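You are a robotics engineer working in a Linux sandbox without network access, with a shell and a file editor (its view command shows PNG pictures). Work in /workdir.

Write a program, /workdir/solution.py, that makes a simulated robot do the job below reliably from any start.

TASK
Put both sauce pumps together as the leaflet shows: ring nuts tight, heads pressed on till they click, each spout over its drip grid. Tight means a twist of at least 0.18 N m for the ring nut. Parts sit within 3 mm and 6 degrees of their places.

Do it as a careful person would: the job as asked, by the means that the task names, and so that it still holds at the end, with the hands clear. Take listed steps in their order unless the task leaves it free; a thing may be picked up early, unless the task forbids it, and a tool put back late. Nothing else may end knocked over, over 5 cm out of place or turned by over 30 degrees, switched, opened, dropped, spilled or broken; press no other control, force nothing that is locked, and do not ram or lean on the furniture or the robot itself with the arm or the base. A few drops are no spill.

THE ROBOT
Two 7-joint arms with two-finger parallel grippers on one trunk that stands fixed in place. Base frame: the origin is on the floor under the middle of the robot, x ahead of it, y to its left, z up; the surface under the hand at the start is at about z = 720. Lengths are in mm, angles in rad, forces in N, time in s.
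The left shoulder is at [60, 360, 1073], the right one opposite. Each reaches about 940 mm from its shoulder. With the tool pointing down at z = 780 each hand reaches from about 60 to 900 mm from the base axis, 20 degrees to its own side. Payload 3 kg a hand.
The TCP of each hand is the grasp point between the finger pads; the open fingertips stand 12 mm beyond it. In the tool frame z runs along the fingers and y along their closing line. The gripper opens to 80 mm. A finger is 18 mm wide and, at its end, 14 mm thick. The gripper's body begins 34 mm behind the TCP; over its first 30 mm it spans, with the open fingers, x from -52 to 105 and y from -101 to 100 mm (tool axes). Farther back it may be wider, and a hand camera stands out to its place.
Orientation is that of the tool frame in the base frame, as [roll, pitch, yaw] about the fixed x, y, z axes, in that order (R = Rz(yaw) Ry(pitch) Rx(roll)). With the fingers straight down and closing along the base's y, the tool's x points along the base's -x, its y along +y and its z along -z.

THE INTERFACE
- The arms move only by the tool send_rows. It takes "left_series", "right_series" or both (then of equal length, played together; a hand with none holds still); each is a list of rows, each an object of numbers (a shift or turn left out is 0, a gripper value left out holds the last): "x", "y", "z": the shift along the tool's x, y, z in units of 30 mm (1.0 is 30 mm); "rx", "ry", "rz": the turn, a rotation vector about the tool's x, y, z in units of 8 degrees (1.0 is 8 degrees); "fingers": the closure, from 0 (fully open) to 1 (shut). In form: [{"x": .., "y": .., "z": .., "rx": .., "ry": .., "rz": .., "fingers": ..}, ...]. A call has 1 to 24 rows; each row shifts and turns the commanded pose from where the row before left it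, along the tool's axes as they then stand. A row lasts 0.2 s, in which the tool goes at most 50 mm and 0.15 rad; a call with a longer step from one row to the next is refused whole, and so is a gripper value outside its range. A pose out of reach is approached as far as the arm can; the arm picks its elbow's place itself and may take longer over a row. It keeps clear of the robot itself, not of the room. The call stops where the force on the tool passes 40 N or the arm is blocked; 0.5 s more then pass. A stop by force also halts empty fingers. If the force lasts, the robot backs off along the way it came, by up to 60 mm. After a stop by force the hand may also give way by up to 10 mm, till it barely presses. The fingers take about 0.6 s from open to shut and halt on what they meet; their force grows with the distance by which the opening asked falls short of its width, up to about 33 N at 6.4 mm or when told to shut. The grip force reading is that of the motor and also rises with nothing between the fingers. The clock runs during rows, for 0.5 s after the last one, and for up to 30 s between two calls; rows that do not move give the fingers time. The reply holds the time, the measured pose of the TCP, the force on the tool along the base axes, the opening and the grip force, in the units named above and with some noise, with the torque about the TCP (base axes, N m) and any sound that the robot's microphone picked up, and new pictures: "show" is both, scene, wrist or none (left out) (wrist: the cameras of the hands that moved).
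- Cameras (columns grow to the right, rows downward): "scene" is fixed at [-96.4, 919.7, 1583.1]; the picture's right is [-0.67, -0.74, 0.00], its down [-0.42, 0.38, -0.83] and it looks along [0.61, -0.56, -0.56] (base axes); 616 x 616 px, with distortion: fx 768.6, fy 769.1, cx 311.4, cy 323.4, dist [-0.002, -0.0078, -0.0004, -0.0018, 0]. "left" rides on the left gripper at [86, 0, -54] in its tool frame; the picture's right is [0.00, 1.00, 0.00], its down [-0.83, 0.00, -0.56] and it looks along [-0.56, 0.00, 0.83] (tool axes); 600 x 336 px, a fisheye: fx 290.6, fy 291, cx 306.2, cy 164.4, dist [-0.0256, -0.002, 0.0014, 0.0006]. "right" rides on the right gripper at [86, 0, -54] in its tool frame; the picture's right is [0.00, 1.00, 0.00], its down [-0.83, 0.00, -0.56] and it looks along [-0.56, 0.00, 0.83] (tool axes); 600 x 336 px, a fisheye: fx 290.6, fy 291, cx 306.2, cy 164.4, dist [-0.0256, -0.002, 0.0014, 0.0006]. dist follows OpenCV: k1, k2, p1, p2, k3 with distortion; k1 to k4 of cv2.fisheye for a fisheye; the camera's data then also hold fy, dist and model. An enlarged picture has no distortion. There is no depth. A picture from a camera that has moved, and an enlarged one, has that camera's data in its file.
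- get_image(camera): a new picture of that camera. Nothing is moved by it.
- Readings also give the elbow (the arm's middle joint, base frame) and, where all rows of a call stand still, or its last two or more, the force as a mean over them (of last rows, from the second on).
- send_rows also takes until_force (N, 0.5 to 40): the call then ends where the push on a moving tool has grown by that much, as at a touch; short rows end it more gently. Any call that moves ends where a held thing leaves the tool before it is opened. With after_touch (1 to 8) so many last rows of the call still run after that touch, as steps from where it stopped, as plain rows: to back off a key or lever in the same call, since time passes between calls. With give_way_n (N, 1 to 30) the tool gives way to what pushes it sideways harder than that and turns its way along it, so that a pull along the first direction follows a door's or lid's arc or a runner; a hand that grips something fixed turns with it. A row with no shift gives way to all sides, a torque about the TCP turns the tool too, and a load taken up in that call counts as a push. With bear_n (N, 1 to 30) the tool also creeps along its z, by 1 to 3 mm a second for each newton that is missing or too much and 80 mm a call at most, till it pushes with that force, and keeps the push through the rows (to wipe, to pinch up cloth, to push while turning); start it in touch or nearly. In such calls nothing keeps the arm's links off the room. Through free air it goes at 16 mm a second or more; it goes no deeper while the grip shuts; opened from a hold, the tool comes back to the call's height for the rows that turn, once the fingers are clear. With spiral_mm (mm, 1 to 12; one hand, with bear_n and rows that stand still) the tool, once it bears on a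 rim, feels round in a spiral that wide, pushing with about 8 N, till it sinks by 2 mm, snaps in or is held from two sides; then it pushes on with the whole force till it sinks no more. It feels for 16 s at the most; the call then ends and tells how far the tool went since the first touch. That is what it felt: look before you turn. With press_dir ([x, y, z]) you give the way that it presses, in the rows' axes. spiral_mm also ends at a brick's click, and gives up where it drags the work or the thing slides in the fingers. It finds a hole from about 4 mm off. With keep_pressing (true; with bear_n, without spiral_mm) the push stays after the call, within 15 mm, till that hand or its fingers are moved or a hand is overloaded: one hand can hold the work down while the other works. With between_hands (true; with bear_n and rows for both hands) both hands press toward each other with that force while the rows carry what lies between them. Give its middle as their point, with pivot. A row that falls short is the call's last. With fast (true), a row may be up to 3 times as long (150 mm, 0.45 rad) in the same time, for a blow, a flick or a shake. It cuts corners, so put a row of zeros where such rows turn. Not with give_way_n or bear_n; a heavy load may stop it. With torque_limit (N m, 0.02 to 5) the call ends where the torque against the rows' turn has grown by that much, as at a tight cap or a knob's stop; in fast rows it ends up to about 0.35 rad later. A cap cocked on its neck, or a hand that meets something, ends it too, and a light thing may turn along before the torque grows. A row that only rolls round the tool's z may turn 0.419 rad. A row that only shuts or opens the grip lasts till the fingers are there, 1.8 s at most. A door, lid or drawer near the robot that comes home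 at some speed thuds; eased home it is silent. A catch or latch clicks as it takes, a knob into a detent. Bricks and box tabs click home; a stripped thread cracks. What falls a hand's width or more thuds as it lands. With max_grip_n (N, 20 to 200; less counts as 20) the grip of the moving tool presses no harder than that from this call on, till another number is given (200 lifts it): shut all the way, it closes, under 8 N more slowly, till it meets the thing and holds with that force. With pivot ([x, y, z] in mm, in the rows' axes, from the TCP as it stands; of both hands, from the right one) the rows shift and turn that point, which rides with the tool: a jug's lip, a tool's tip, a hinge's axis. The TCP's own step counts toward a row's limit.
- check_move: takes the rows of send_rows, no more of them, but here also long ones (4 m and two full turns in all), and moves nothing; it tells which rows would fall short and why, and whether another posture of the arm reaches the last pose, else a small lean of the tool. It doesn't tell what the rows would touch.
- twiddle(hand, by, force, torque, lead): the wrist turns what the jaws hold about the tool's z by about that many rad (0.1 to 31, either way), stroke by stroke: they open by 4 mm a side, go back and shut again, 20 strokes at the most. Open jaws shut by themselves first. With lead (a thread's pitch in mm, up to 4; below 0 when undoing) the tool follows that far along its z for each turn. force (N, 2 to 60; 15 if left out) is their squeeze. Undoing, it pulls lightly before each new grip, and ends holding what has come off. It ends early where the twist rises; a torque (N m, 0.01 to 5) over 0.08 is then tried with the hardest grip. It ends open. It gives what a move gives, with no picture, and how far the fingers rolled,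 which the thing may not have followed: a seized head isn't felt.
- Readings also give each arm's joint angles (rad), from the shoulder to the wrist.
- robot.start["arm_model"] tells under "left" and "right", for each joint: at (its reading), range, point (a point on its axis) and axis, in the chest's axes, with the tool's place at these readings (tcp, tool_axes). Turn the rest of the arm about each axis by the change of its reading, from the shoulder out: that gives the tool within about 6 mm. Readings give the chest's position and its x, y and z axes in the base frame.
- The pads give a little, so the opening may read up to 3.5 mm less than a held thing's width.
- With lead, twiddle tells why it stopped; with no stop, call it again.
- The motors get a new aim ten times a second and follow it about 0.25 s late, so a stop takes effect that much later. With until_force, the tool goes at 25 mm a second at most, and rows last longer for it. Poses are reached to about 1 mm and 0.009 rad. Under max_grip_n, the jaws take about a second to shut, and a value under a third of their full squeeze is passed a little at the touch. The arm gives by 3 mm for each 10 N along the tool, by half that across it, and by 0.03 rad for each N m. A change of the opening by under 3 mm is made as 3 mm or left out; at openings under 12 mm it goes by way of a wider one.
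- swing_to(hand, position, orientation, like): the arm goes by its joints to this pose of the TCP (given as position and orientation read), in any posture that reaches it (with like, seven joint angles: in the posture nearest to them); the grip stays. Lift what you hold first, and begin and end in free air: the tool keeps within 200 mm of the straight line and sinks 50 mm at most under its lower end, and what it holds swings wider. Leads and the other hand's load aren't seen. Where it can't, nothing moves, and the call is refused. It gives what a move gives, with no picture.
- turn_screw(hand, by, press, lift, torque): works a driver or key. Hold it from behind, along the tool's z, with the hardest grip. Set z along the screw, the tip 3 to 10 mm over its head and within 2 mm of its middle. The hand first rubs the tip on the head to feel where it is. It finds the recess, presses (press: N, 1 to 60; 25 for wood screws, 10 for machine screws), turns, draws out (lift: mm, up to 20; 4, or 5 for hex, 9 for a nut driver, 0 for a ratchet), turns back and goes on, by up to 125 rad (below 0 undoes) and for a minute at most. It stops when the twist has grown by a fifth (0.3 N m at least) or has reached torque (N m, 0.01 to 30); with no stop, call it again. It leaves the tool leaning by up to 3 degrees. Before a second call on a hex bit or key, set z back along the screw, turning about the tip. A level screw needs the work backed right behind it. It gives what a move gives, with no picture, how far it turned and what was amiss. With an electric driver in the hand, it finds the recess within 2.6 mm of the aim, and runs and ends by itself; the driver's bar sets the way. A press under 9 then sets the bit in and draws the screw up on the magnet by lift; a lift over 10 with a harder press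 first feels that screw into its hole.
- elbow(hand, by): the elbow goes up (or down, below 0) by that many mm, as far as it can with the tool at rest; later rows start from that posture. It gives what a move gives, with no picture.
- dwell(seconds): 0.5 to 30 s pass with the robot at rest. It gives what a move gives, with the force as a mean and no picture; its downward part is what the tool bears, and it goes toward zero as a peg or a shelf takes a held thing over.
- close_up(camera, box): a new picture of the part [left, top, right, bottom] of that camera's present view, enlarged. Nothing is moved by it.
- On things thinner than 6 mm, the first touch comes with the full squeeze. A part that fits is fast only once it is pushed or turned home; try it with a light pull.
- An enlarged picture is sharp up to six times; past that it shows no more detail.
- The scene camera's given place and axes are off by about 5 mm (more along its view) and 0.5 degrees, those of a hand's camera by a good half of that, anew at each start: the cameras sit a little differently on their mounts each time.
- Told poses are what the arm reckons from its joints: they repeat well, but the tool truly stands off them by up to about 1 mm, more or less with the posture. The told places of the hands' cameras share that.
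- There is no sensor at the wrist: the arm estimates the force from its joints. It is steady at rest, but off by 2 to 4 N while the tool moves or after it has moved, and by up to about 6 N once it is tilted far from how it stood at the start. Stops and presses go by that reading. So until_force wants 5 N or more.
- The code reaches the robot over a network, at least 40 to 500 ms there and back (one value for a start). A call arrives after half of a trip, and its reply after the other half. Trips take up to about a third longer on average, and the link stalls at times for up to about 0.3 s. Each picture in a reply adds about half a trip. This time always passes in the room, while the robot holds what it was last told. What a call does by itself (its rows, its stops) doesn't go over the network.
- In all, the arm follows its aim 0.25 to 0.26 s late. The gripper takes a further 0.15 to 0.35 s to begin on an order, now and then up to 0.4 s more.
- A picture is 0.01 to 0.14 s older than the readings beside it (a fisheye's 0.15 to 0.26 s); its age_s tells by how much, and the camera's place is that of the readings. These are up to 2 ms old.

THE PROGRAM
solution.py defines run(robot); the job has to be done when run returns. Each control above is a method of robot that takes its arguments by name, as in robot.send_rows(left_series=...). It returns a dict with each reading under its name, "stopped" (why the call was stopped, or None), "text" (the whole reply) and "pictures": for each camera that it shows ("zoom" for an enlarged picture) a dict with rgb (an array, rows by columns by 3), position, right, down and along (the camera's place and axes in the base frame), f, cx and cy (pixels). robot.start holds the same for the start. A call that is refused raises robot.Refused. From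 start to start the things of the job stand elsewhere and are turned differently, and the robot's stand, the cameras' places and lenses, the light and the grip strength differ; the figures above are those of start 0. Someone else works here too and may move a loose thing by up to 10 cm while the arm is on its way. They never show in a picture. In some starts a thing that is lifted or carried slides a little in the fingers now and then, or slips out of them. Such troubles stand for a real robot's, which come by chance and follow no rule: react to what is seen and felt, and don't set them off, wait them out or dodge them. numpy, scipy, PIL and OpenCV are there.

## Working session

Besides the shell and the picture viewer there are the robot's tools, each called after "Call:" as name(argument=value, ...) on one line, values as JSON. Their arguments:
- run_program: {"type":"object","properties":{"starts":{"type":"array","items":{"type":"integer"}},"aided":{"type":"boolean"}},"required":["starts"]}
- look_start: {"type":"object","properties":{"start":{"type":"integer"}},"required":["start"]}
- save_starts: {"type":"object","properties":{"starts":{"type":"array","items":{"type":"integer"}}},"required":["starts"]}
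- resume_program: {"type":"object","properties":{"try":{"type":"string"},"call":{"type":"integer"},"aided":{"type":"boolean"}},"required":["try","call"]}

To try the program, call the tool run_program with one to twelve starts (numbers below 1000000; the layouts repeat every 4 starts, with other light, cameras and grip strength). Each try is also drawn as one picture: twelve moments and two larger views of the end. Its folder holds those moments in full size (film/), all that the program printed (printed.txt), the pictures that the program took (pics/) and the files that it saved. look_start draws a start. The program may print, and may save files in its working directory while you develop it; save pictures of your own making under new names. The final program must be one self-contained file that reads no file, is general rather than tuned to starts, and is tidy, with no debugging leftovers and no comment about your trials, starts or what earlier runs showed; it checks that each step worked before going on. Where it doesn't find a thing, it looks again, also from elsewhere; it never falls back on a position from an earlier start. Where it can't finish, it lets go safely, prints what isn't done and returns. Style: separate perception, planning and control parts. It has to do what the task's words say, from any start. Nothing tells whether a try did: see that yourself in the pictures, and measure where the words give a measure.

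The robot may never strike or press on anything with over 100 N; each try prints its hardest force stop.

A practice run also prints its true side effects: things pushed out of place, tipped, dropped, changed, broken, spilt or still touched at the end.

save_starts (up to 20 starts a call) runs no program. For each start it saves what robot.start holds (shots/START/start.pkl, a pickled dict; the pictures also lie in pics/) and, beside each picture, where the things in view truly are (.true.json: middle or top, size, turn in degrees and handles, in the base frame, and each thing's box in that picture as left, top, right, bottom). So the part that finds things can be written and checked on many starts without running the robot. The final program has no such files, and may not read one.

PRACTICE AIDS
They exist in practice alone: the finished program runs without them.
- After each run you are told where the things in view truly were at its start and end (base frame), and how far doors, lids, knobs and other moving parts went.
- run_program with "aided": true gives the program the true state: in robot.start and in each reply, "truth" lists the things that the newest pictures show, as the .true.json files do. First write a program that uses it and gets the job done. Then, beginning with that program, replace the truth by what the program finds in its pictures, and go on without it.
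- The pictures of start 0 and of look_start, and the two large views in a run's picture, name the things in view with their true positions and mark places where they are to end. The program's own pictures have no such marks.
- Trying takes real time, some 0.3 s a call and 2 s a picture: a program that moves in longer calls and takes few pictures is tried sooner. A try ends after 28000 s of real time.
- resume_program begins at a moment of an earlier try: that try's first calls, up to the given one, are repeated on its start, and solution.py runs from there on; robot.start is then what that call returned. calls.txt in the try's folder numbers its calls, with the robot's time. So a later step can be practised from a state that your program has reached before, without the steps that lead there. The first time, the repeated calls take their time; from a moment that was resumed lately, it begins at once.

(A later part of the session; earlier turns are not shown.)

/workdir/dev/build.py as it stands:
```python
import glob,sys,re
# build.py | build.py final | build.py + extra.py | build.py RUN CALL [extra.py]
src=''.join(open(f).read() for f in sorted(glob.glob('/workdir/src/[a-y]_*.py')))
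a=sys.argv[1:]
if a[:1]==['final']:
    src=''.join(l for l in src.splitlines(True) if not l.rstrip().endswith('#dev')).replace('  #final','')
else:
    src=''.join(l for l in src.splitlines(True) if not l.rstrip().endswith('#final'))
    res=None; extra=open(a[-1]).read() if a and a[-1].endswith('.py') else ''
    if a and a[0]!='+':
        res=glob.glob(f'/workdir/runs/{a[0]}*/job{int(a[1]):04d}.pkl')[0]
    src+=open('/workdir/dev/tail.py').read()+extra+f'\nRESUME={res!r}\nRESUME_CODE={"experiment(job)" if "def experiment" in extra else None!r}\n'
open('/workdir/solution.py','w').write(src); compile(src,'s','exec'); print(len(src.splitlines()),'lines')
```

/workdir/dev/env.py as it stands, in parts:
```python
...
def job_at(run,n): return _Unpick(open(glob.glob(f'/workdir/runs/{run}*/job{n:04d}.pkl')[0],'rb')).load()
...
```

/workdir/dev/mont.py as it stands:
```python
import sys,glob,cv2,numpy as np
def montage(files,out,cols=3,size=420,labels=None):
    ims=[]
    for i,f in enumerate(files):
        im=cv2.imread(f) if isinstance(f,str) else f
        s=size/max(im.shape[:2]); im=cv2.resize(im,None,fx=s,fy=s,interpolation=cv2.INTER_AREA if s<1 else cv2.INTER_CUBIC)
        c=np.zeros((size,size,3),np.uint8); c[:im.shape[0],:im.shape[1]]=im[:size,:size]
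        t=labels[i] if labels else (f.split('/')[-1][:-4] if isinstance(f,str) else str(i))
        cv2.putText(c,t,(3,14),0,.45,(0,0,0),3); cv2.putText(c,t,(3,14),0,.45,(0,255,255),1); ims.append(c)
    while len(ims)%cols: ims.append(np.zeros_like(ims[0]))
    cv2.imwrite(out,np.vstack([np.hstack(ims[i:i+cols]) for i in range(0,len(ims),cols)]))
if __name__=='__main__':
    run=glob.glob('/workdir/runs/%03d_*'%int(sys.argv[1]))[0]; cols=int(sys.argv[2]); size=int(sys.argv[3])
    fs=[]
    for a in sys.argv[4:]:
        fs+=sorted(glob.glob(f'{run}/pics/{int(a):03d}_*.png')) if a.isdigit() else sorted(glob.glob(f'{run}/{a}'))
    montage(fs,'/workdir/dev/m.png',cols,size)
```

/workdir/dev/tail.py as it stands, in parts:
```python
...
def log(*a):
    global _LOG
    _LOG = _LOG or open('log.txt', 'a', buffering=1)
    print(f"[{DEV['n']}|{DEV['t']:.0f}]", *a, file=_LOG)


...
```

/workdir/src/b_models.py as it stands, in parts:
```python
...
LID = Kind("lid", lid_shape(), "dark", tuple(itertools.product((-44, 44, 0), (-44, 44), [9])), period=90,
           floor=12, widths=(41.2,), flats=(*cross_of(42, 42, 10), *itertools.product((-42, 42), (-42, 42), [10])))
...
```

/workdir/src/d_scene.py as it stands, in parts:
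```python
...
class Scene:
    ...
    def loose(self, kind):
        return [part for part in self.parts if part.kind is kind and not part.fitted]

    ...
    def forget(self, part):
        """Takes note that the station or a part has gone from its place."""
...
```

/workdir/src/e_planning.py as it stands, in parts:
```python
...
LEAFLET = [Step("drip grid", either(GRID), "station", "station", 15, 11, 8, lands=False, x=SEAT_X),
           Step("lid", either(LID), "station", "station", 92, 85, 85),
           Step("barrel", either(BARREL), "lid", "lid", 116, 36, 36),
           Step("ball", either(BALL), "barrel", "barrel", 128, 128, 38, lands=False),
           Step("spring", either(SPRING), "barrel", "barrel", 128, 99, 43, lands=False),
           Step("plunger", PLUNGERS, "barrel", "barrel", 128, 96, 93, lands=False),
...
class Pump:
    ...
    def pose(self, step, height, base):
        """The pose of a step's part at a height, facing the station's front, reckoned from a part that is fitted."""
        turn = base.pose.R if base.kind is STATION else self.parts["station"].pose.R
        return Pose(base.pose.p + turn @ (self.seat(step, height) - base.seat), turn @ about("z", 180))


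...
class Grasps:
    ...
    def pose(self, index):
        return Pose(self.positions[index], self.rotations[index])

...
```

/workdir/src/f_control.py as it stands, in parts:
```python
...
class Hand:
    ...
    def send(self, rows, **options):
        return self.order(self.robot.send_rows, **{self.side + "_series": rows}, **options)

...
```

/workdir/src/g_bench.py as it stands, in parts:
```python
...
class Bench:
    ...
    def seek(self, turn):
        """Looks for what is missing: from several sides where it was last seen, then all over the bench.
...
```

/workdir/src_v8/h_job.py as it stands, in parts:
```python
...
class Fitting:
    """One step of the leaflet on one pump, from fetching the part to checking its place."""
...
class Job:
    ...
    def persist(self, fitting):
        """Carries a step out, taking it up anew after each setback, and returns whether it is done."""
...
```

Call:
resume_program(try="039_start11", call=209)

```text
start 11: the program ran to its end; ended at 934 s after 430 calls; force stops 0; side effects: none; picture: runs/041_start11/film.png
truly, at the start (base frame, mm): sauce station middle [816.0, 198.0, 769.0], turned -96.0 degrees; drip grid middle [641.0, 326.0, 730.0], turned -64.0 degrees; pump lid middle [881.0, 426.0, 738.0], turned -99.0 degrees; pump barrel middle [886.0, 535.0, 769.0], turned -103.0 degrees; valve ball middle [632.0, 204.0, 738.0], turned -110.0 degrees; spring middle [796.0, -148.0, 748.0], turned -65.0 degrees; plunger middle [734.0, 559.0, 762.0], turned -104.0 degrees; portion collar middle [740.0, -3.0, 729.0], turned -105.0 degrees; drip grid middle [611.0, 75.0, 730.0], turned -83.0 degrees; pump lid middle [871.0, -20.0, 738.0], turned -102.0 degrees; pump barrel middle [858.0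, -142.0, 769.0], turned -61.0 degrees; valve ball middle [617.0, 163.0, 738.0], turned -110.0 degrees; spring middle [751.0, -177.0, 748.0], turned -85.0 degrees; plunger middle [802.0, 573.0, 762.0], turned -89.0 degrees; portion collar middle [673.0, 108.0, 729.0], turned -89.0 degrees; ring nut middle [764.0, 422.0, 736.0], turned -58.0 degrees
truly, at the end (base frame, mm): sauce station middle [816.0, 198.0, 769.0], turned -96.0 degrees; drip grid middle [752.0, 147.0, 738.0], turned -95.0 degrees; pump lid middle [968.0, 428.0, 737.0], turned -88.0 degrees; pump barrel middle [653.0, 40.0, 769.0], turned -143.0 degrees; valve ball middle [632.0, 204.0, 738.0], turned -110.0 degrees; spring middle [796.0, -148.0, 748.0], turned -65.0 degrees; plunger middle [734.0, 559.0, 762.0], turned -104.0 degrees; portion collar middle [740.0, -3.0, 729.0], turned -105.0 degrees; drip grid middle [764.0, 261.0, 738.0], turned -96.0 degrees; pump lid middle [850.0, 253.0, 823.0], turned -96.0 degrees; pump barrel middle [723.0, -107.0, 741.0], turned -63.0 degrees; valve ball middle [617.0, 163.0, 738.0], turned -110.0 degrees; spring middle [751.0, -177.0, 748.0], turned -85.0 degrees; plunger middle [802.0, 573.0, 762.0], turned -89.0 degrees; portion collar middle [673.0, 108.0, 729.0], turned -89.0 degrees; ring nut middle [762.0, 421.0, 736.0], turned -58.0 degrees
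lid of the yellow pump: no lid is to be seen
lid of the yellow pump: no lid is to be seen
lid of the yellow pump: no lid is to be seen
lid of the yellow pump: no lid is to be seen
lid of the yellow pump: no lid is to be seen
lid of the yellow pump: no lid is to be seen
lid of the yellow pump: no lid is to be seen
lid of the yellow pump: no lid is to be seen
lid of the yellow pump: no lid is to be seen
lid of the yellow pump: no lid is to be seen
```

```bash
cd /workdir; head -70 runs/041_start11/log.txt | cut -c1-220; sed -n 205,262p runs/041_start11/calls.txt | cut -c1-200
```

```text
[209|0]   route barrel carry left cost 1.7 tilt 25 yaw 10->-30 to [652.  40. 723.]
[209|0]   route lid rub left cost 48.4 tilt -35 yaw -165->-165 to [897. 417. 723.]
[210|304] swing l 0  [832.8 527.4 931.3] F [-0.1  0.9 -1.2] M [-0.02 -0.07 -0.12] w 51.3   [-0.2  0.7  0.   1.4  0.   0.6 -0.1]
[213|305] * confirm barrel 0.77 at [886.2 535.7 723. ] moved [-1.5 -0.9  0. ] turned [-0.  0.  0.] lean 0.0 o0213_1
[214|307] send_ l 1 {'fingers': np.float64(0.39)} [832.9 527.  931.3] F [ 0.1  0.8 -1.2] M [ 0.01 -0.04 -0.12] w 48.2   
[215|309] send_ l 3  [885.8 535.5 849.4] F [ 1.1  0.6 -1.2] M [ 0.01 -0.07 -0.15] w 48.2   
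[218|311] * confirm barrel 0.88 at [885.8 535.4 723. ] moved [-0.4 -0.2  0. ] turned [ 0. -0. -0.] lean 0.0 o0218_2
[219|312] send_ l 1  [886.  535.7 840.7] F [2.5 1.9 0.3] M [-0.08  0.15 -0.27] w 48.2   
[220|313] send_ l 1  [885.8 535.5 839.1] F [1.4 1.7 0. ] M [-0.06  0.03 -0.26] w 48.2   
[221|315] send_ l 6 {'until_force': 7.0} [886.1 535.5 819. ] F [2.4 2.4 1.6] M [-0.21  0.24 -0.33] w 48.2   
[222|316] send_ l 1 {'max_grip_n': 200, 'fingers': np.float64(0.57)} [885.9 535.1 818.8] F [0.3 1.7 0.4] M [-0.05  0.06 -0.26] w 38.2   
[223|317] send_ l 1  [885.8 535.  846.9] F [ 1.6  2.3 -0.2] M [-0.21  0.08 -0.24] w 38.2   
[223|317] * carry 30 [30. 30. 46. 46. 30. 30. 41. 41. 41. 32.]
[224|322] send_ l 24  [632.2 156.6 858.2] F [0.6 1.6 0.3] M [ 0.01  0.04 -0.18] w 38.2   [ 0.3  0.4  0.1  2.3 -0.  -0.  -0. ]
[225|324] send_ l 6  [651.9  39.9 843.7] F [-0.5  0.8  0.5] M [-0.01 -0.07 -0.11] w 38.2   
[228|326] * in hand barrel 0.75 at [653.   41.2 749.5] moved [0.5 0.9 1.3] turned [ 0.4 -0.5  0. ] lean 1.0 o0228_3
[229|327] send_ l 1  [653.   39.6 824.5] F [2.2 0.5 0.6] M [ 0.05  0.19 -0.16] w 38.2   
[230|328] send_ l 1  [652.7  39.6 824. ] F [3.1 0.2 1. ] M [ 0.1   0.31 -0.16] w 38.2   
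[231|331] send_ l 11 {'until_force': 7.0} [652.8  39.7 818.5] F [1.1 2.8 2.9] M [-0.11  0.17 -0.22] w 38.2 STOP:stopped in row 10 (left hand): the force on the tool changed by as much as was asked; the commanded pose now
[232|332] send_ l 1 {'fingers': np.float64(0.39)} [652.8  39.6 818.5] F [1.2 2.8 2.2] M [-0.12  0.17 -0.21] w 49.1   
[233|334] send_ l 2  [652.6  39.7 856. ] F [-0.2  1.9 -0.9] M [-0.21 -0.02 -0.15] w 49.1   
[235|335] * confirm barrel 0.93 at [652.6  39.9 723. ] moved [ 0.6 -0.1  0. ] turned [ 0. -0.  0.] lean 0.0 o0235_4
[235|335]   route lid rub left cost 48.4 tilt -35 yaw -165->-165 to [897. 417. 723.]
[236|342] send_ l 3  [653.1  38.9 930.4] F [ 1.2 -1.   2.3] M [ 0.12  0.29 -0.16] w 49.1   
[237|346] swing l 0  [860.7 383.  930.8] F [ 2.7  1.4 -1.5] M [-0.12 -0.14 -0.16] w 49.1   [ 0.2  0.8 -0.3  1.6 -0.2  0.2 -2.5]
[238|348] send_ l 2  [860.4 383.3 867.8] F [0.8 2.3 0.3] M [-0.13 -0.05 -0.25] w 49.1   
[241|350] * confirm lid 0.86 at [968.5 422.2 723. ] moved [ 2.  -0.1  0. ] turned [-0.   0.  -0.2] lean 0.0 o0241_5
[242|351] send_ l 1 {'fingers': 0.82} [860.6 383.4 867.3] F [0.3 1.8 0.7] M [-0.09 -0.07 -0.24] w 14.0   
[243|353] send_ l 4  [925.4 466.  791.3] F [ 3.8  1.6 -0.6] M [-0.08  0.14 -0.21] w 14.0   
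[246|355] * confirm lid 0.75 at [967.2 422.1 723. ] moved [-1.2 -0.1  0. ] turned [-0.   0.   0.4] lean 0.0 o0246_6
[247|356] send_ l 1  [923.  466.7 778.7] F [ 2.   0.6 -0.2] M [-0.02  0.1  -0.17] w 14.0   
[248|358] send_ l 7 {'until_force': 7.0} [922.8 466.6 753.3] F [ 2.8 -0.1 -0.3] M [ 0.02  0.13 -0.08] w 14.0   
[249|361] send_ l 16 {'until_force': 5} [923.1 466.5 748.3] F [1.4 2.1 1.2] M [-0.17  0.06 -0.23] w 14.0 STOP:stopped in row 8 (left hand): the force on the tool changed by as much as was asked; the commanded pose now li
[250|365] send_ l 18 {'bear_n': 6, 'press_dir': [-0.5720475257855375, -0.001306326532285934, 0.8202194351230869]} [855.8 462.6 738.3] F [6.9 2.7 6.2] M [-0.04 -0.02 -0.27] w 14.0   
[251|366] send_ l 2  [852.8 462.7 788.2] F [1.9 2.8 0.7] M [-0.23  0.02 -0.13] w 14.0   
[252|368] send_ l 4  [853.5 462.8 919.8] F [1.8 0.4 1.2] M [-0.15  0.11 -0.09] w 14.0   
[253|370] swing l 0  [816.3 367.  983.4] F [1.4 2.5 0.4] M [-0.22 -0.02 -0.17] w 14.0   [ 0.3  0.6 -0.4  1.8 -0.3  0.2 -2.4]
[257|375] swing l 0  [816.5 548.4 928.9] F [1.  1.7 0.8] M [-0.21  0.09 -0.1 ] w 14.0   [-0.3  0.8  0.1  1.2  0.1  1.  -1. ]
[259|376] * sighting lid 0.87 at [968.  428.3 723. ] moved [0. 0. 0.] turned [0. 0. 0.] lean 0.0 o0259_7
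[259|376] * sighting lid 0.87 at [968.  428.3 723. ] moved [0. 0. 0.] turned [0. 0. 0.] lean 0.0 o0259_8
[259|376] * sighting lid 0.26 at [1088.7  397.   723. ] moved [0. 0. 0.] turned [0. 0. 0.] lean 0.0 o0259_9
[259|376]   route lid rub left cost 47.0 tilt -35 yaw -165->-165 to [898. 423. 723.]
[260|384] swing l 0  [861.9 389.3 923. ] F [ 1.4  0.6 -0.4] M [ 0.   -0.16  0.  ] w 14.0   [ 0.2  0.8 -0.3  1.6 -0.2  0.1 -2.5]
[261|385] send_ l 2  [862.  389.4 867.5] F [ 2.9  2.5 -1.7] M [-0.09 -0.01 -0.07] w 14.0   
[263|386] * confirm lid 0.87 at [967.6 428.1 723. ] moved [-0.4 -0.3  0. ] turned [-0.   0.  -0.1] lean 0.0 o0263_0
[264|388] send_ l 4  [917.8 467.7 788.7] F [ 1.6  1.2 -0.3] M [-0.11  0.07 -0.26] w 14.0   
[267|390] * confirm lid 0.72 at [967.2 427.8 723. ] moved [-0.5 -0.3  0. ] turned [-0.   0.  -0.1] lean 0.0 o0267_1
[268|392] send_ l 1  [917.5 466.7 779. ] F [ 0.7 -0.1 -0.9] M [ 0.   -0.03 -0.11] w 14.0   
[269|394] send_ l 7 {'until_force': 7.0} [917.5 467.1 755.1] F [ 1.8  3.6 -0.9] M [-0.27  0.02 -0.23] w 14.0   
[270|396] send_ l 16 {'until_force': 5} [917.5 467.  748.7] F [ 0.1  1.1 -0.7] M [-0.02 -0.08 -0.1 ] w 14.0 STOP:stopped in row 9 (left hand): the force on the tool changed by as much as was asked; the commanded pose now
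[271|401] send_ l 18 {'bear_n': 6, 'press_dir': [-0.5736868215480125, 0.0013045017745278858, 0.8190737018469457]} [850.8 462.  738.3] F [6.3 1.9 6. ] M [ 0.11 -0.04 -0.14] w 14.0   
[272|402] send_ l 2  [848.8 461.7 788.1] F [0.9 0.5 0. ] M [-0.02  0.   -0.16] w 14.0   
[273|404] send_ l 4  [848.7 462.3 918.9] F [ 2.4  1.  -2.6] M [-0.01 -0.16 -0.18] w 14.0   
[274|405] swing l 0  [816.2 372.6 983.6] F [ 1.3  2.  -0.9] M [-0.08 -0.06 -0.13] w 14.0   [ 0.3  0.6 -0.4  1.8 -0.3  0.2 -2.5]
[278|410] swing l 0  [816.4 553.5 929. ] F [1.6 2.  0.9] M [-0.15  0.14 -0.07] w 14.0   [-0.3  0.9  0.1  1.2  0.1  1.  -1. ]
[281|412] * sighting lid 0.87 at [968.  428.3 723. ] moved [0. 0. 0.] turned [0. 0. 0.] lean 0.0 o0281_2
[281|412] * sighting lid 0.87 at [968.  428.3 723. ] moved [0. 0. 0.] turned [0. 0. 0.] lean 0.0 o0281_3
[281|412] * sighting lid 0.25 at [1073.4  422.7  723. ] moved [0. 0. 0.] turned [0. 0. 0.] lean 0.0 o0281_4
[282|417] swing l 0  [844.3 280.1 946.4] F [1.1 1.6 0.6] M [-0.19 -0.02 -0.03] w 14.0   [ 0.3  0.8 -0.2  1.2 -0.2  0.9  1.1]
[285|419] * sighting lid 0.86 at [968.4 428.3 723. ] moved [0. 0. 0.] turned [0. 0. 0.] lean 0.0 o0285_5
[285|419] * sighting lid 0.86 at [968.4 428.3 723. ] moved [0. 0. 0.] turned [0. 0. 0.] lean 0.0 o0285_6
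[285|419] * sighting lid 0.57 at [968.5 426.1 723. ] moved [0. 0. 0.] turned [0. 0. 0.] lean 0.0 o0285_7
[286|423] send_ l 8  [737.1 427.6 892.1] F [0.4 2.6 1.9] M [-0.26  0.04 -0.1 ] w 14.0   
[289|425] * sighting lid 0.87 at [967.8 428.4 723. ] moved [0. 0. 0.] turned [0. 0. 0.] lean 0.0 o0289_8
[289|425] * sighting lid 0.86 at [968.6 428.4 723. ] moved [0. 0. 0.] turned [0. 0. 0.] lean 0.0 o0289_9
[289|425] * sighting lid 0.12 at [1088.4  393.8  723. ] moved [0. 0. 0.] turned [0. 0. 0.] lean 0.0 o0289_0
[290|427] send_ l 1  [737.5 427.7 917.8] F [0.5 1.9 0. ] M [-0.13 -0.08 -0.14] w 14.0   
[291|429] swing l 0  [ 429.9  449.6 1059.9] F [2.1 0.4 0.7] M [ 0.04  0.23 -0.06] w 14.0   [-0.2 -0.5  0.   2.6  0.   1.  -0.2]
[292|433] swing r 0  [ 651.6 -100.5 1026.7] F [ 0.7 -0.3  0.5] M [-0.04  0.05  0.1 ] w 51.1   [0.4 0.4 0.  1.6 0.  1.3 0.4]
[295|437] send_ r 6  [603.2  -6.8 991.3] F [ 0.2 -0.4  0.3] M [0.16 0.05 0.1 ] w 51.1   
205 290.9 s send_rows
206 292.9 s send_rows
207 293.8 s send_rows
208 294.7 s send_rows
209 294.9 s close_up
210 303.6 s swing_to
211 304.5 s send_rows
212 305.4 s send_rows
213 305.6 s close_up
214 307.2 s send_rows
215 308.8 s send_rows
216 309.7 s send_rows
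217 310.6 s send_rows
218 310.8 s close_up
219 311.9 s send_rows
220 312.8 s send_rows
221 314.6 s send_rows
222 315.7 s send_rows
223 316.6 s send_rows
224 322.2 s send_rows
225 324.3 s send_rows
226 325.2 s send_rows
227 326.1 s send_rows
228 326.3 s close_up
229 327.4 s send_rows
230 328.3 s send_rows
231 331.1 s send_rows
232 332.4 s send_rows
233 334.2 s send_rows
234 335.1 s send_rows
235 335.3 s close_up
236 342.3 s send_rows
237 346.5 s swing_to
238 347.7 s send_rows
239 348.6 s send_rows
240 349.5 s send_rows
241 349.7 s close_up
242 351.2 s send_rows
243 352.9 s send_rows
244 353.8 s send_rows
245 354.6 s send_rows
246 354.8 s close_up
247 356.1 s send_rows
248 358.2 s send_rows
249 360.6 s send_rows
250 364.8 s send_rows
251 365.9 s send_rows
252 367.8 s send_rows
253 369.5 s swing_to
254 370.4 s send_rows
255 371.3 s send_rows
256 371.4 s close_up
257 374.6 s swing_to
258 375.5 s send_rows
259 375.7 s close_up
260 384.0 s swing_to
261 385.3 s send_rows
262 386.1 s send_rows
```

```bash
cd /workdir; ls runs/039_start8/job*; grep -n "SETBACK\|route lid" runs/039_start8/log.txt | head -20 | cut -c1-200; cd dev; cat > t65.py <<'E'
from env import *
for f in sorted(glob.glob('/workdir/runs/039_start8/job*.pkl'))[:6]:
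    n=int(f[-8:-4]); job=job_at('039_start8',n); sc=job.bench.scene
    print(n,[(p.pose.p.round(),p.fitted) for p in sc.parts if p.kind is LID],[(p.tint,p.to_do[0].name) for p in job.pumps], sc.area)
E
python3 t65.py
```

```text
runs/039_start8/job0037.pkl
runs/039_start8/job0070.pkl
runs/039_start8/job0103.pkl
runs/039_start8/job0135.pkl
runs/039_start8/job0435.pkl
runs/039_start8/job0469.pkl
runs/039_start8/job0503.pkl
runs/039_start8/job0616.pkl
runs/039_start8/job0650.pkl
runs/039_start8/job0832.pkl
runs/039_start8/job0867.pkl
runs/039_start8/job0982.pkl
80:[103|140]   route lid carry left cost 1.9 tilt 15 yaw 34->23 to [793. 244. 808.]
113:[135|189]   route lid carry right cost 10.4 tilt 35 yaw 45->53 to [799. 127. 808.]
129:[151|220] * SETBACK dropped on purpose
138:[159|230]   route lid carry right cost 7.8 tilt 35 yaw 25->33 to [799. 127. 808.]
157:[183|266]   route lid carry right cost 7.8 tilt 35 yaw 25->33 to [799. 127. 808.]
167:[196|284] * SETBACK the lid is not where it was
173:[203|293]   route lid carry right cost inf tilt -60 yaw 82->-177 to [799. 127. 808.]
174:[203|293] * SETBACK there is no way to bring the lid to its place
180:[210|305]   route lid carry right cost inf tilt -60 yaw 82->-177 to [799. 127. 808.]
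181:[210|305] * SETBACK there is no way to bring the lid to its place
207:[258|369] * SETBACK no lid is to be seen
222:[293|421] * SETBACK no lid is to be seen
237:[331|477] * SETBACK no lid is to be seen
252:[363|528] * SETBACK no lid is to be seen
267:[400|580] * SETBACK no lid is to be seen
282:[435|632] * SETBACK no lid is to be seen
367:[519|751] * SETBACK dropped on purpose
507:[670|1021] * SETBACK dropped on purpose
720:[881|1418] * SETBACK dropped on purpose
37 [(array([864., 407., 723.]), False), (array([866., -31., 723.]), False)] [('red', 'drip grid'), ('yellow', 'drip grid')] (array([ 551., -225.]), array([971., 625.]))
70 [(array([864., 407., 723.]), False), (array([866., -31., 723.]), False)] [('red', 'lid'), ('yellow', 'drip grid')] (array([ 551., -225.]), array([971., 625.]))
103 [(array([864., 407., 723.]), False), (array([866., -31., 723.]), False)] [('red', 'lid'), ('yellow', 'lid')] (array([ 551., -225.]), array([971., 625.]))
135 [(array([793., 243., 808.]), True), (array([866., -31., 723.]), False)] [('red', 'barrel'), ('yellow', 'lid')] (array([ 551., -225.]), array([971., 625.]))
435 [(array([793., 243., 808.]), True)] [('red', 'barrel'), ('yellow', 'lid')] (array([ 551., -225.]), array([971., 625.]))
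469 [(array([792., 242., 808.]), True)] [('red', 'ball'), ('yellow', 'lid')] (array([ 551., -225.]), array([971., 625.]))
```

```bash
cd /workdir; cat dev/tail.py; sed -n 157,176p runs/039_start8/log.txt | cut -c1-200
```

```text
# ---------------- development harness ----------------
import os, pickle, time, traceback, copyreg, sys
np.set_printoptions(precision=2, suppress=True, linewidth=200)
DEV = dict(n=0, t=0.0, pic=0, base=0)
_KINDS = {k.name: k for k in [STATION] + [k for k, _ in INVENTORY]}
_LOG = None


def log(*a):
    global _LOG
    _LOG = _LOG or open('log.txt', 'a', buffering=1)
    print(f"[{DEV['n']}|{DEV['t']:.0f}]", *a, file=_LOG)


def _draw(view, body, others, before):
    im = view.rgb[..., ::-1].copy()
    for pose, col in ((body.pose, (0, 255, 0)),):
        b = Body(body.shape, pose)
        P, T, w = view.edges(b, [o for o in others if o is not body], 7 / view.scale(b.middle))
        for u in view.project(P):
            cv2.circle(im, (int(u[0] * 16), int(u[1] * 16)), 12, col, -1, cv2.LINE_AA, 4)
    return im


def note(what, *a):
    if what == 'route':
        for T in a[0]:
            p, q = T.part.pose @ T.grasp, T.goal @ T.grasp
            log('  route', T.part.kind.name, T.way, T.hand.side, 'cost %.1f tilt %.0f yaw %.0f->%.0f' % (T.cost, np.degrees(np.arcsin(np.clip(-T.grasp.R[2, 0], -1, 1))), wrap(p.yaw + 180), wrap(q.yaw + 180)), 'to', T.goal.p.round())
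    elif what == 'survey':
        log('* survey', *a[:2])
        with open(f"survey{DEV['n']:04d}.pkl", 'wb') as f:
            _Pick(f).dump([v.raw for v in a[2]])
    elif len(a) >= 5 and isinstance(a[1], View):
        body, view, others, before, score = a[:5]
        DEV['pic'] += 1
        name = f"o{DEV['n']:04d}_{DEV['pic'] % 10}"
        cv2.imwrite(name + '.jpg', _draw(view, body, others, before), [1, 92])
        d = body.pose.p - before.p
        r = np.degrees(rotation_vector(body.pose.R @ before.R.T))
        log(f'* {what} {body.kind.name} {score:.2f} at', body.pose.p.round(1), 'moved', d.round(1), 'turned', r.round(1), 'lean %.1f' % body.pose.lean, name, *a[5:])
        with open(name + '.pkl', 'wb') as f:
            _Pick(f).dump(dict(body=body, before=before, others=list(others), view=_slim(view)))
    else:
        log('*', what, *a)


def _slim(view):
    c = view.tool @ view.lens
    return dict(picture=dict(jpg=cv2.imencode('.png', view.rgb)[1] if False else None, position=c.p, right=c.R[:, 0], down=c.R[:, 1], along=c.R[:, 2], f=view.focal, cx=view.centre[0], cy=view.centre[1]),
                file=getattr(view, 'file', None), tool=view.tool, opening=view.screens[0].shape.solids[0].high[1] * -2, mount=view.mount)


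_view_init = View.__init__


def _init(self, picture, *a):
    _view_init(self, picture, *a)
    self.file = picture.get('file')
    self.raw = ({k: v for k, v in picture.items() if k != 'rgb'}, a[0], a[1], 'left' if a[0].p[1] > -999 and a[2] is DEV.get('left_mount') else id(a[2]))


View.__init__ = _init


_photograph = Hand.photograph


def _photo(self, *a):
    view = _photograph(self, *a)
    with open(f"v{DEV['n']:04d}.pkl", 'wb') as f:
        _Pick(f).dump(_slim(view))
    return view


Hand.photograph = _photo


class _Pick(pickle.Pickler):
    def persistent_id(self, o):
        if isinstance(o, Kind): return ('kind', o.name)
        if isinstance(o, Step): return ('step', LEAFLET.index(o))
        if isinstance(o, Spy): return ('robot', 0)
        if isinstance(o, Shape):
            for k in _KINDS.values():
                if k.shape is o: return ('shape', k.name)
        if isinstance(o, type) and globals().get(o.__name__) is o and o.__module__ == Pose.__module__: return ('class', o.__name__)
        return None


class _Unpick(pickle.Unpickler):
    def persistent_load(self, i):
        return {'step': lambda: LEAFLET[i[1]], 'kind': lambda: _KINDS[i[1]], 'shape': lambda: _KINDS[i[1]].shape, 'robot': lambda: DEV.get('robot'), 'class': lambda: globals()[i[1]]}[i[0]]()


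def checkpoint(job, tag=''):
    with open(f"job{DEV['n']:04d}.pkl", 'wb') as f:
        _Pick(f).dump(job)
    log('==== checkpoint', 18 - sum(len(p.to_do) for p in job.pumps), tag, 'call', DEV['n'], 'real %.0f cpu %.0f' % (time.time() - DEV['t0'], time.process_time()))


class Spy:
    def __init__(self, robot):
        self.r, self.start, self.Refused = robot, robot.start, robot.Refused

    def __getattr__(self, name):
        def call(**k):
            try:
                r = getattr(self.r, name)(**k)
            except self.r.Refused as e:
                log('REFUSED', name, e); raise
            DEV['n'] += 1
            DEV['t'] = r.get('time', DEV['t'])
            for key, pic in (r.get('pictures') or {}).items():
                pic['file'] = os.path.abspath(f"p{DEV['n']:04d}_{key}.jpg")
                cv2.imwrite(pic['file'], np.asarray(pic['rgb'])[..., ::-1], [1, 97])
            h = k.get('hand') or ('left' if 'left_series' in k else 'right' if 'right_series' in k else None)
            if h:
                rows = k.get(h + '_series', [])
                opts = {a: b for a, b in k.items() if a not in ('hand', 'position', 'orientation', 'like', h + '_series')}
                if rows and 'fingers' in rows[-1]: opts['fingers'] = round(rows[-1]['fingers'], 2)
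                extra = ' | '.join(l for l in r['text'].split('\n') if l and not l.startswith(('time', 'left_', 'right_', 'chest', 'stopped', 'hardest')) and 'joints allow' not in l)
                if rows != [{}] or extra or r['stopped']:
                    log(name[:5], h[0], len(rows), opts or '', np.array(r[h + '_position']), 'F', np.array(r[h + '_contact_force']), 'M', np.array(r[h + '_moment']), 'w', r[h + '_grip_width'],
                        'STOP:' + r['stopped'] if r['stopped'] else '', extra, np.array(r[h + '_joint angles']).round(1) if name == 'swing_to' or len(rows) > 8 and not opts else '')
            return r
        return call


_run = run


def run(robot):
    DEV['t0'] = time.time()
    spy = DEV['robot'] = Spy(robot)
    try:
        if RESUME:
            with open(RESUME, 'rb') as f:
                job = _Unpick(f).load()
            DEV['n'] = int(RESUME[-8:-4])
            if hasattr(job, 'done'):
                for k, p in enumerate(job.pumps): p.to_do = LEAFLET[(job.done + 1 - k) // 2:]
                for h in job.bench.hands: h.slipped = False
                for p in job.bench.scene.bodies(): p.pose.R = Rotation.from_matrix(p.pose.R).as_matrix()
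                del job.done
            exec(RESUME_CODE or 'job.work()', globals(), dict(job=job))
        else:
            _run(spy)
    except Exception:
        log(traceback.format_exc()); print(traceback.format_exc()[-600:])
    log('END real %.0f cpu %.0f' % (time.time() - DEV['t0'], time.process_time()))
    print('\n' * 1200)
[183|266]   route lid carry right cost 7.8 tilt 35 yaw 25->33 to [799. 127. 808.]
[184|268] send_ r 4  [608.2  38.3 924.6] F [-2.6  0.5 -1.2] M [-0.09 -0.37  0.14] w 34.3   
[185|272] swing r 0  [767.7  25.3 924.5] F [-0.2 -1.   0.1] M [ 0.05 -0.07  0.07] w 34.3   [ 0.9  0.9 -0.4  1.3 -0.5  0.8 -1.7]
[186|273] send_ r 2  [767.9  25.3 867.4] F [-1.3 -0.3  0.6] M [ 0.11 -0.05  0.17] w 34.3   
[189|274] * confirm lid 0.91 at [865.  -29.9 722.9] moved [-0.8  1.3  0. ] turned [-0.  -0.   0.1] lean 0.0 o0189_0
[190|276] send_ r 1 {'fingers': np.float64(0.36)} [767.6  25.3 867.3] F [-1.8  0.4  0.6] M [ 0.09 -0.11  0.19] w 51.4   
[191|277] send_ r 2  [767.3  24.8 930.7] F [-0.4 -0.3 -0.9] M [ 0.1  -0.14  0.03] w 51.4   
[192|280] swing r 0  [858.5 -32.8 931.1] F [-0.8  0.2  0.3] M [ 0.12 -0.2   0.08] w 51.4   [ 0.4  0.9  0.   1.2  0.   0.4 -0.1]
[193|282] send_ r 4  [858.3 -33.4 788.5] F [-1.   0.2 -1.1] M [ 0.   -0.27 -0.07] w 51.4   
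[196|284] * confirm lid 0.32 at [875.3 -27.1 732.1] moved [10.2  2.8  9.2] turned [-4.6 11.5  0.5] lean 12.4 o0196_1
[196|284] * SETBACK the lid is not where it was
[197|286] send_ r 3  [858.3 -33.5 868. ] F [-1.   0.  -0.6] M [ 0.23 -0.31  0.05] w 51.4   
[198|288] send_ r 5  [739.2 -77.2 993.1] F [-0.9  0.8 -0.6] M [-0.02 -0.08 -0.06] w 51.4   
[201|292] swing r 0  [ 842.1 -215.8  945.8] F [-0.9  1.6 -0.1] M [-0.13 -0.12  0.14] w 51.4   [-0.   0.9  0.2  1.1  0.2  1.1 -1.4]
[203|293] * sighting lid 0.89 at [931.  -29.3 722.9] moved [0. 0. 0.] turned [0. 0. 0.] lean 0.0 o0203_2
[203|293] * sighting lid -0.02 at [849.4  90.5 815. ] moved [0. 0. 0.] turned [0. 0. 0.] lean 0.0 o0203_3
[203|293]   route lid carry right cost inf tilt -60 yaw 82->-177 to [799. 127. 808.]
[203|293] * SETBACK there is no way to bring the lid to its place
[204|298] send_ r 5  [ 837.6 -140.9  993. ] F [-0.6 -0.1  0.5] M [ 0.1  -0.18 -0.05] w 51.4   
[208|304] swing r 0  [750.5  36.1 946.1] F [-1.7  0.7 -0.3] M [ 0.08 -0.3  -0.04] w 51.4   [ 0.7  0.8 -0.2  1.2 -0.2  0.9  1. ]
```

```bash
cd /workdir; cat > dev/xl8.py <<'E'

def experiment(job):
    scene = job.bench.scene
    for hand in job.bench.hands:
        hand.send([{}]); hand.aim = hand.pose; hand.parked = False; hand.gape = hand.opening
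    scene.forget(scene.loose(LID)[0]); job.bench.seek(0)
    log('RESULT', job.persist(Fitting(job.bench, job.pumps[1], LEAFLET[1])))
E
python3 dev/build.py 039_start8 135 dev/xl8.py
```

```text
2621 lines
```

Call:
resume_program(try="039_start8", call=201)

```text
start 8: the program ran to its end; ended at 980 s after 432 calls; force stops 0; side effects: none; picture: runs/042_start8/film.png
truly, at the start (base frame, mm): sauce station middle [767.0, 184.0, 769.0], turned -87.0 degrees; drip grid middle [618.0, 369.0, 730.0], turned -89.0 degrees; pump lid middle [864.0, 407.0, 738.0], turned -76.0 degrees; pump barrel middle [858.0, 547.0, 769.0], turned -106.0 degrees; valve ball middle [590.0, 227.0, 738.0], turned -100.0 degrees; spring middle [775.0, -67.0, 748.0], turned -104.0 degrees; plunger middle [733.0, 469.0, 762.0], turned -91.0 degrees; portion collar middle [755.0, 16.0, 729.0], turned -83.0 degrees; drip grid middle [617.0, 45.0, 730.0], turned -71.0 degrees; pump lid middle [866.0, -31.0, 738.0], turned -95.0 degrees; pump barrel middle [853.0, -172.0, 769.0], turned -101.0 degrees; valve ball middle [582.0, 184.0, 738.0], turned -100.0 degrees; spring middle [711.0, -128.0, 748.0], turned -108.0 degrees; plunger middle [796.0, 568.0, 762.0], turned -99.0 degrees; portion collar middle [715.0, 33.0, 729.0], turned -85.0 degrees; ring nut middle [714.0, 388.0, 736.0], turned -116.0 degrees
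truly, at the end (base frame, mm): sauce station middle [767.0, 184.0, 769.0], turned -87.0 degrees; drip grid middle [713.0, 123.0, 738.0], turned -87.0 degrees; pump lid middle [793.0, 243.0, 823.0], turned -87.0 degrees; pump barrel middle [858.0, 547.0, 769.0], turned -106.0 degrees; valve ball middle [590.0, 227.0, 738.0], turned -100.0 degrees; spring middle [607.0, 38.0, 748.0], turned -94.0 degrees; plunger middle [733.0, 469.0, 762.0], turned -91.0 degrees; portion collar middle [755.0, 16.0, 729.0], turned -83.0 degrees; drip grid middle [706.0, 238.0, 738.0], turned -86.0 degrees; pump lid middle [932.0, -41.0, 738.0], turned -109.0 degrees; pump barrel middle [756.0, -170.0, 741.0], turned 130.0 degrees; valve ball middle [582.0, 184.0, 738.0], turned -100.0 degrees; spring middle [711.0, -128.0, 748.0], turned -108.0 degrees; plunger middle [796.0, 568.0, 762.0], turned -99.0 degrees; portion collar middle [715.0, 33.0, 729.0], turned -85.0 degrees; ring nut middle [714.0, 388.0, 736.0], turned -116.0 degrees
lid of the yellow pump: the barrel is not where it was
lid of the yellow pump: the spring is not where it was
lid of the yellow pump: no lid is to be seen
lid of the yellow pump: no lid is to be seen
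lid of the yellow pump: no lid is to be seen
lid of the yellow pump: no lid is to be seen
lid of the yellow pump: no lid is to be seen
lid of the yellow pump: no lid is to be seen
lid of the yellow pump: no lid is to be seen
lid of the yellow pump: no lid is to be seen
```

```bash
cd /workdir; head -60 runs/042_start8/log.txt | cut -c1-200
```

```text
[138|296] send_ l 1  [ 430.1  450.  1060. ] F [-0.1  0.3  0.8] M [-0.09  0.05 -0.14] w 51.4   
[139|297] send_ r 3  [ 815.9 -168.8  992.8] F [-1.2  0.1 -0.1] M [-0.05 -0.15  0.21] w 51.4   
[143|303] swing r 0  [722.7  -6.2 992.6] F [-0.9  0.5 -0.6] M [ 0.13 -0.32 -0.02] w 51.4   [ 0.7  0.6 -0.2  1.5 -0.2  0.8  0.8]
[145|304] * sighting lid 0.89 at [931.6 -29.6 722.9] moved [0. 0. 0.] turned [0. 0. 0.] lean 0.0 o0145_1
[145|304] * sighting lid -0.03 at [767.7  77.5 815. ] moved [0. 0. 0.] turned [0. 0. 0.] lean 0.0 o0145_2
[145|304] * sighting lid -0.03 at [833.1  86.9 815. ] moved [0. 0. 0.] turned [0. 0. 0.] lean 0.0 o0145_3
[145|304]   route barrel carry right cost 1.0 tilt 15 yaw 10->40 to [612.  64. 723.]
[145|304]   route lid rub right cost 56.6 tilt -35 yaw -175->-175 to [892. -87. 723.]
[146|314] swing r 0  [ 828.3 -177.8  938.1] F [-1.9  0.   0.5] M [ 0.12 -0.21  0.06] w 51.4   [ 0.2  0.8  0.   1.2 -0.   0.9  0.1]
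[148|315] * confirm barrel 0.10 at [ 826.1 -185.2  723.1] moved [-27.9 -11.8   0.2] turned [-1.8 12.5  0.6] lean 12.6 o0148_4
[148|315] * SETBACK the barrel is not where it was
[149|317] send_ r 4  [ 731.4 -202.  1013.9] F [-2.4  0.2 -0.5] M [ 0.03 -0.41  0.05] w 51.4   
[153|323] swing r 0  [ 825.8 -284.7  917.2] F [-1.7  0.3  0.7] M [-0.05 -0.18  0.01] w 51.4   [-0.   0.9  0.1  1.1  0.1  1.1 -1.5]
[156|325] * sighting barrel 0.81 at [ 794.8 -146.9  738.9] moved [0. 0. 0.] turned [0. 0. 0.] lean 87.5 o0156_5
[156|325] * sighting barrel 0.73 at [ 797.  -151.3  738.9] moved [0. 0. 0.] turned [0. 0. 0.] lean 87.5 o0156_6
[156|325] * sighting barrel 0.54 at [ 714.6 -191.   738.9] moved [0. 0. 0.] turned [0. 0. 0.] lean 87.5 o0156_7
[156|325]   route spring carry right cost 0.8 tilt 5 yaw 20->40 to [608.  40. 723.]
[156|325]   route lid rub right cost 47.3 tilt -35 yaw -165->-165 to [866. -54. 723.]
[157|338] swing r 0  [ 698.9 -113.6  917.6] F [-2.4  0.3 -1.4] M [-0.01 -0.39 -0.04] w 51.4   [ 0.3  0.5  0.   1.8  0.   0.7 -0.2]
[158|339] send_ r 2  [ 699.  -112.9  864.3] F [-2.4  0.4  0.7] M [ 0.06 -0.27  0.12] w 51.4   
[161|341] * confirm spring 0.09 at [783.7 -80.1 733.4] moved [  7.4 -11.6  10.5] turned [ 4.4 19.9 -0.6] lean 20.4 o0161_8
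[161|341] * SETBACK the spring is not where it was
[162|344] send_ r 5  [ 700.4 -128.6 1013.8] F [-2.4  0.7 -0.5] M [-0.05 -0.36  0.09] w 51.4   
[165|348] swing r 0  [720.4  -4.3 917.3] F [-3.1 -0.3  0. ] M [ 0.08 -0.47  0.03] w 51.4   [ 0.6  0.8 -0.1  1.3 -0.1  1.   1.4]
[168|350] * sighting spring 0.52 at [ 712.7 -136.9  724.5] moved [0. 0. 0.] turned [0. 0. 0.] lean 10.1 o0168_9
[168|350] * sighting spring 0.46 at [756.2  14.9 724.9] moved [0. 0. 0.] turned [0. 0. 0.] lean 23.0 o0168_0
[168|350] * sighting spring 0.35 at [727.2 -58.3 744.5] moved [0. 0. 0.] turned [0. 0. 0.] lean 97.3 o0168_1
[169|357] send_ r 1  [720.2  -4.5 922.8] F [-1.9  0.8  0. ] M [-0.07 -0.11  0.01] w 51.4   
[170|364] swing r 0  [823.5 -72.7 924.6] F [-1.  -0.1 -1.3] M [-0.02 -0.4  -0.05] w 51.4   [ 0.4  0.9 -0.   1.3 -0.1  0.7 -2.9]
[172|365] * sighting spring 0.51 at [726.8 -56.2 736.1] moved [0. 0. 0.] turned [0. 0. 0.] lean 94.6 o0172_2
[172|365] * sighting spring 0.44 at [ 713.1 -139.3  724.3] moved [0. 0. 0.] turned [0. 0. 0.] lean 13.4 o0172_3
[172|365] * sighting spring 0.34 at [ 798.3 -176.9  745.5] moved [0. 0. 0.] turned [0. 0. 0.] lean 93.4 o0172_4
[173|376] swing r 0  [ 807.6 -213.8  921.4] F [-2.2  1.2 -1.3] M [-0.05 -0.39  0.2 ] w 51.4   [ 0.1  0.9  0.1  1.2  0.1  1.1 -1.6]
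[174|377] send_ r 2  [ 806.8 -214.   877.5] F [-2.9  1.4  0.2] M [-0.13 -0.36  0.03] w 51.4   
[176|378] * sighting spring 0.56 at [ 708.5 -118.7  725.4] moved [0. 0. 0.] turned [0. 0. 0.] lean 10.2 o0176_5
[176|378] * sighting spring 0.52 at [ 713.8 -137.7  725. ] moved [0. 0. 0.] turned [0. 0. 0.] lean 10.9 o0176_6
[176|378] * sighting spring 0.40 at [727.  -51.7 737.9] moved [0. 0. 0.] turned [0. 0. 0.] lean 88.5 o0176_7
[177|389] send_ r 2  [ 806.5 -214.1  917.7] F [-1.8  0.9 -0.4] M [ 0.   -0.2   0.12] w 51.4   
[178|392] swing r 0  [ 663.1 -144.8 1027.3] F [-2.1  2.6 -0.5] M [-0.21 -0.37  0.1 ] w 51.4   [ 0.4  0.4 -0.   1.6 -0.   1.3 -0.2]
[182|396] send_ r 6  [673.7 -78.6 991.9] F [-2.5  1.3 -0.2] M [-0.11 -0.36 -0.1 ] w 51.4   
[186|401] swing r 0  [577.8 -74.3 993.7] F [-2.4  1.1 -0.5] M [-0.05 -0.41 -0.01] w 51.4   [ 0.5  0.2  0.   2.1 -0.   0.8  0.5]
[189|405] swing r 0  [ 430.7 -449.6 1059.8] F [-1.7  0.5 -0.2] M [-0.09 -0.19  0.02] w 51.4   [-0.2 -0.5 -0.   2.6 -0.   1.  -0.2]
[190|408] swing l 0  [ 593.5    7.  1017.6] F [ 0.3  1.5 -0.2] M [-0.23 -0.04  0.05] w 51.4   [ 0.6  0.3  0.   1.8 -0.   1.   0.8]
[195|414] swing l 0  [704.2  29.1 959.8] F [-0.4  0.7  0.6] M [-0.14  0.05 -0.1 ] w 51.4   [ 0.7  0.7 -0.2  1.4 -0.2  1.1  1.8]
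[199|419] send_ l 8  [ 707.5  160.1 1033.7] F [-0.9  0.7  1.1] M [-0.11  0.03  0.04] w 51.4   
[203|423] send_ l 8  [642.6 257.6 987.8] F [1.2 0.4 0.5] M [-0.16  0.09 -0.09] w 51.4   
[207|428] send_ l 8  [ 672.6  426.1 1027.7] F [-1.4 -0.6  0.7] M [0.13 0.03 0.02] w 51.4   
[211|433] send_ l 6  [656.3 320.6 985.2] F [1.  0.8 1.2] M [-0.21  0.16 -0.16] w 51.4   
[214|434] * sighting spring 0.73 at [606.7  38.  722.9] moved [0. 0. 0.] turned [0. 0. 0.] lean 0.0 o0214_8
[214|434] * sighting spring 0.43 at [733.1 696.5 734.6] moved [0. 0. 0.] turned [0. 0. 0.] lean 90.0 o0214_9
[214|434] * sighting spring 0.36 at [830.  710.6 734.6] moved [0. 0. 0.] turned [0. 0. 0.] lean 90.0 o0214_0
[214|434]   route lid rub right cost 47.3 tilt -35 yaw -165->-165 to [866. -54. 723.]
[215|456] swing l 0  [ 430.2  450.3 1060.1] F [0.2 0.3 1.3] M [-0.1   0.19 -0.04] w 51.4   [-0.2 -0.5 -0.   2.6 -0.   1.  -0.2]
[216|459] swing r 0  [818.3 -28.4 931.7] F [-0.3  0.6  0.1] M [-0.02 -0.15  0.02] w 51.4   [ 0.7  0.9 -0.4  1.4 -0.3  0.3 -2.4]
[217|461] send_ r 2  [818.2 -29.6 867.3] F [-0.8 -0.4  1. ] M [ 0.16 -0.13  0.13] w 51.4   
[219|462] * confirm lid 0.90 at [930.5 -27.9 722.9] moved [-1.1  1.7  0. ] turned [-0.   0.   1.1] lean 0.0 o0219_1
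[220|464] send_ r 1 {'fingers': 0.82} [818.3 -29.6 867.3] F [-0.8 -0.4  0.9] M [ 0.15 -0.11  0.1 ] w 14.3   
[221|465] send_ r 3  [876.6 -66.2 788.8] F [ 0.2 -0.5 -0.7] M [ 0.1  -0.12  0.03] w 14.3   
[224|467] * confirm lid 0.77 at [929.3 -27.9 722.9] moved [-1.2 -0.   0. ] turned [-0.   0.  -0.4] lean 0.0 o0224_2
[225|469] send_ r 1  [875.4 -65.3 779.3] F [-0.5  0.   0.5] M [ 0.04 -0.1   0.07] w 14.3   
```

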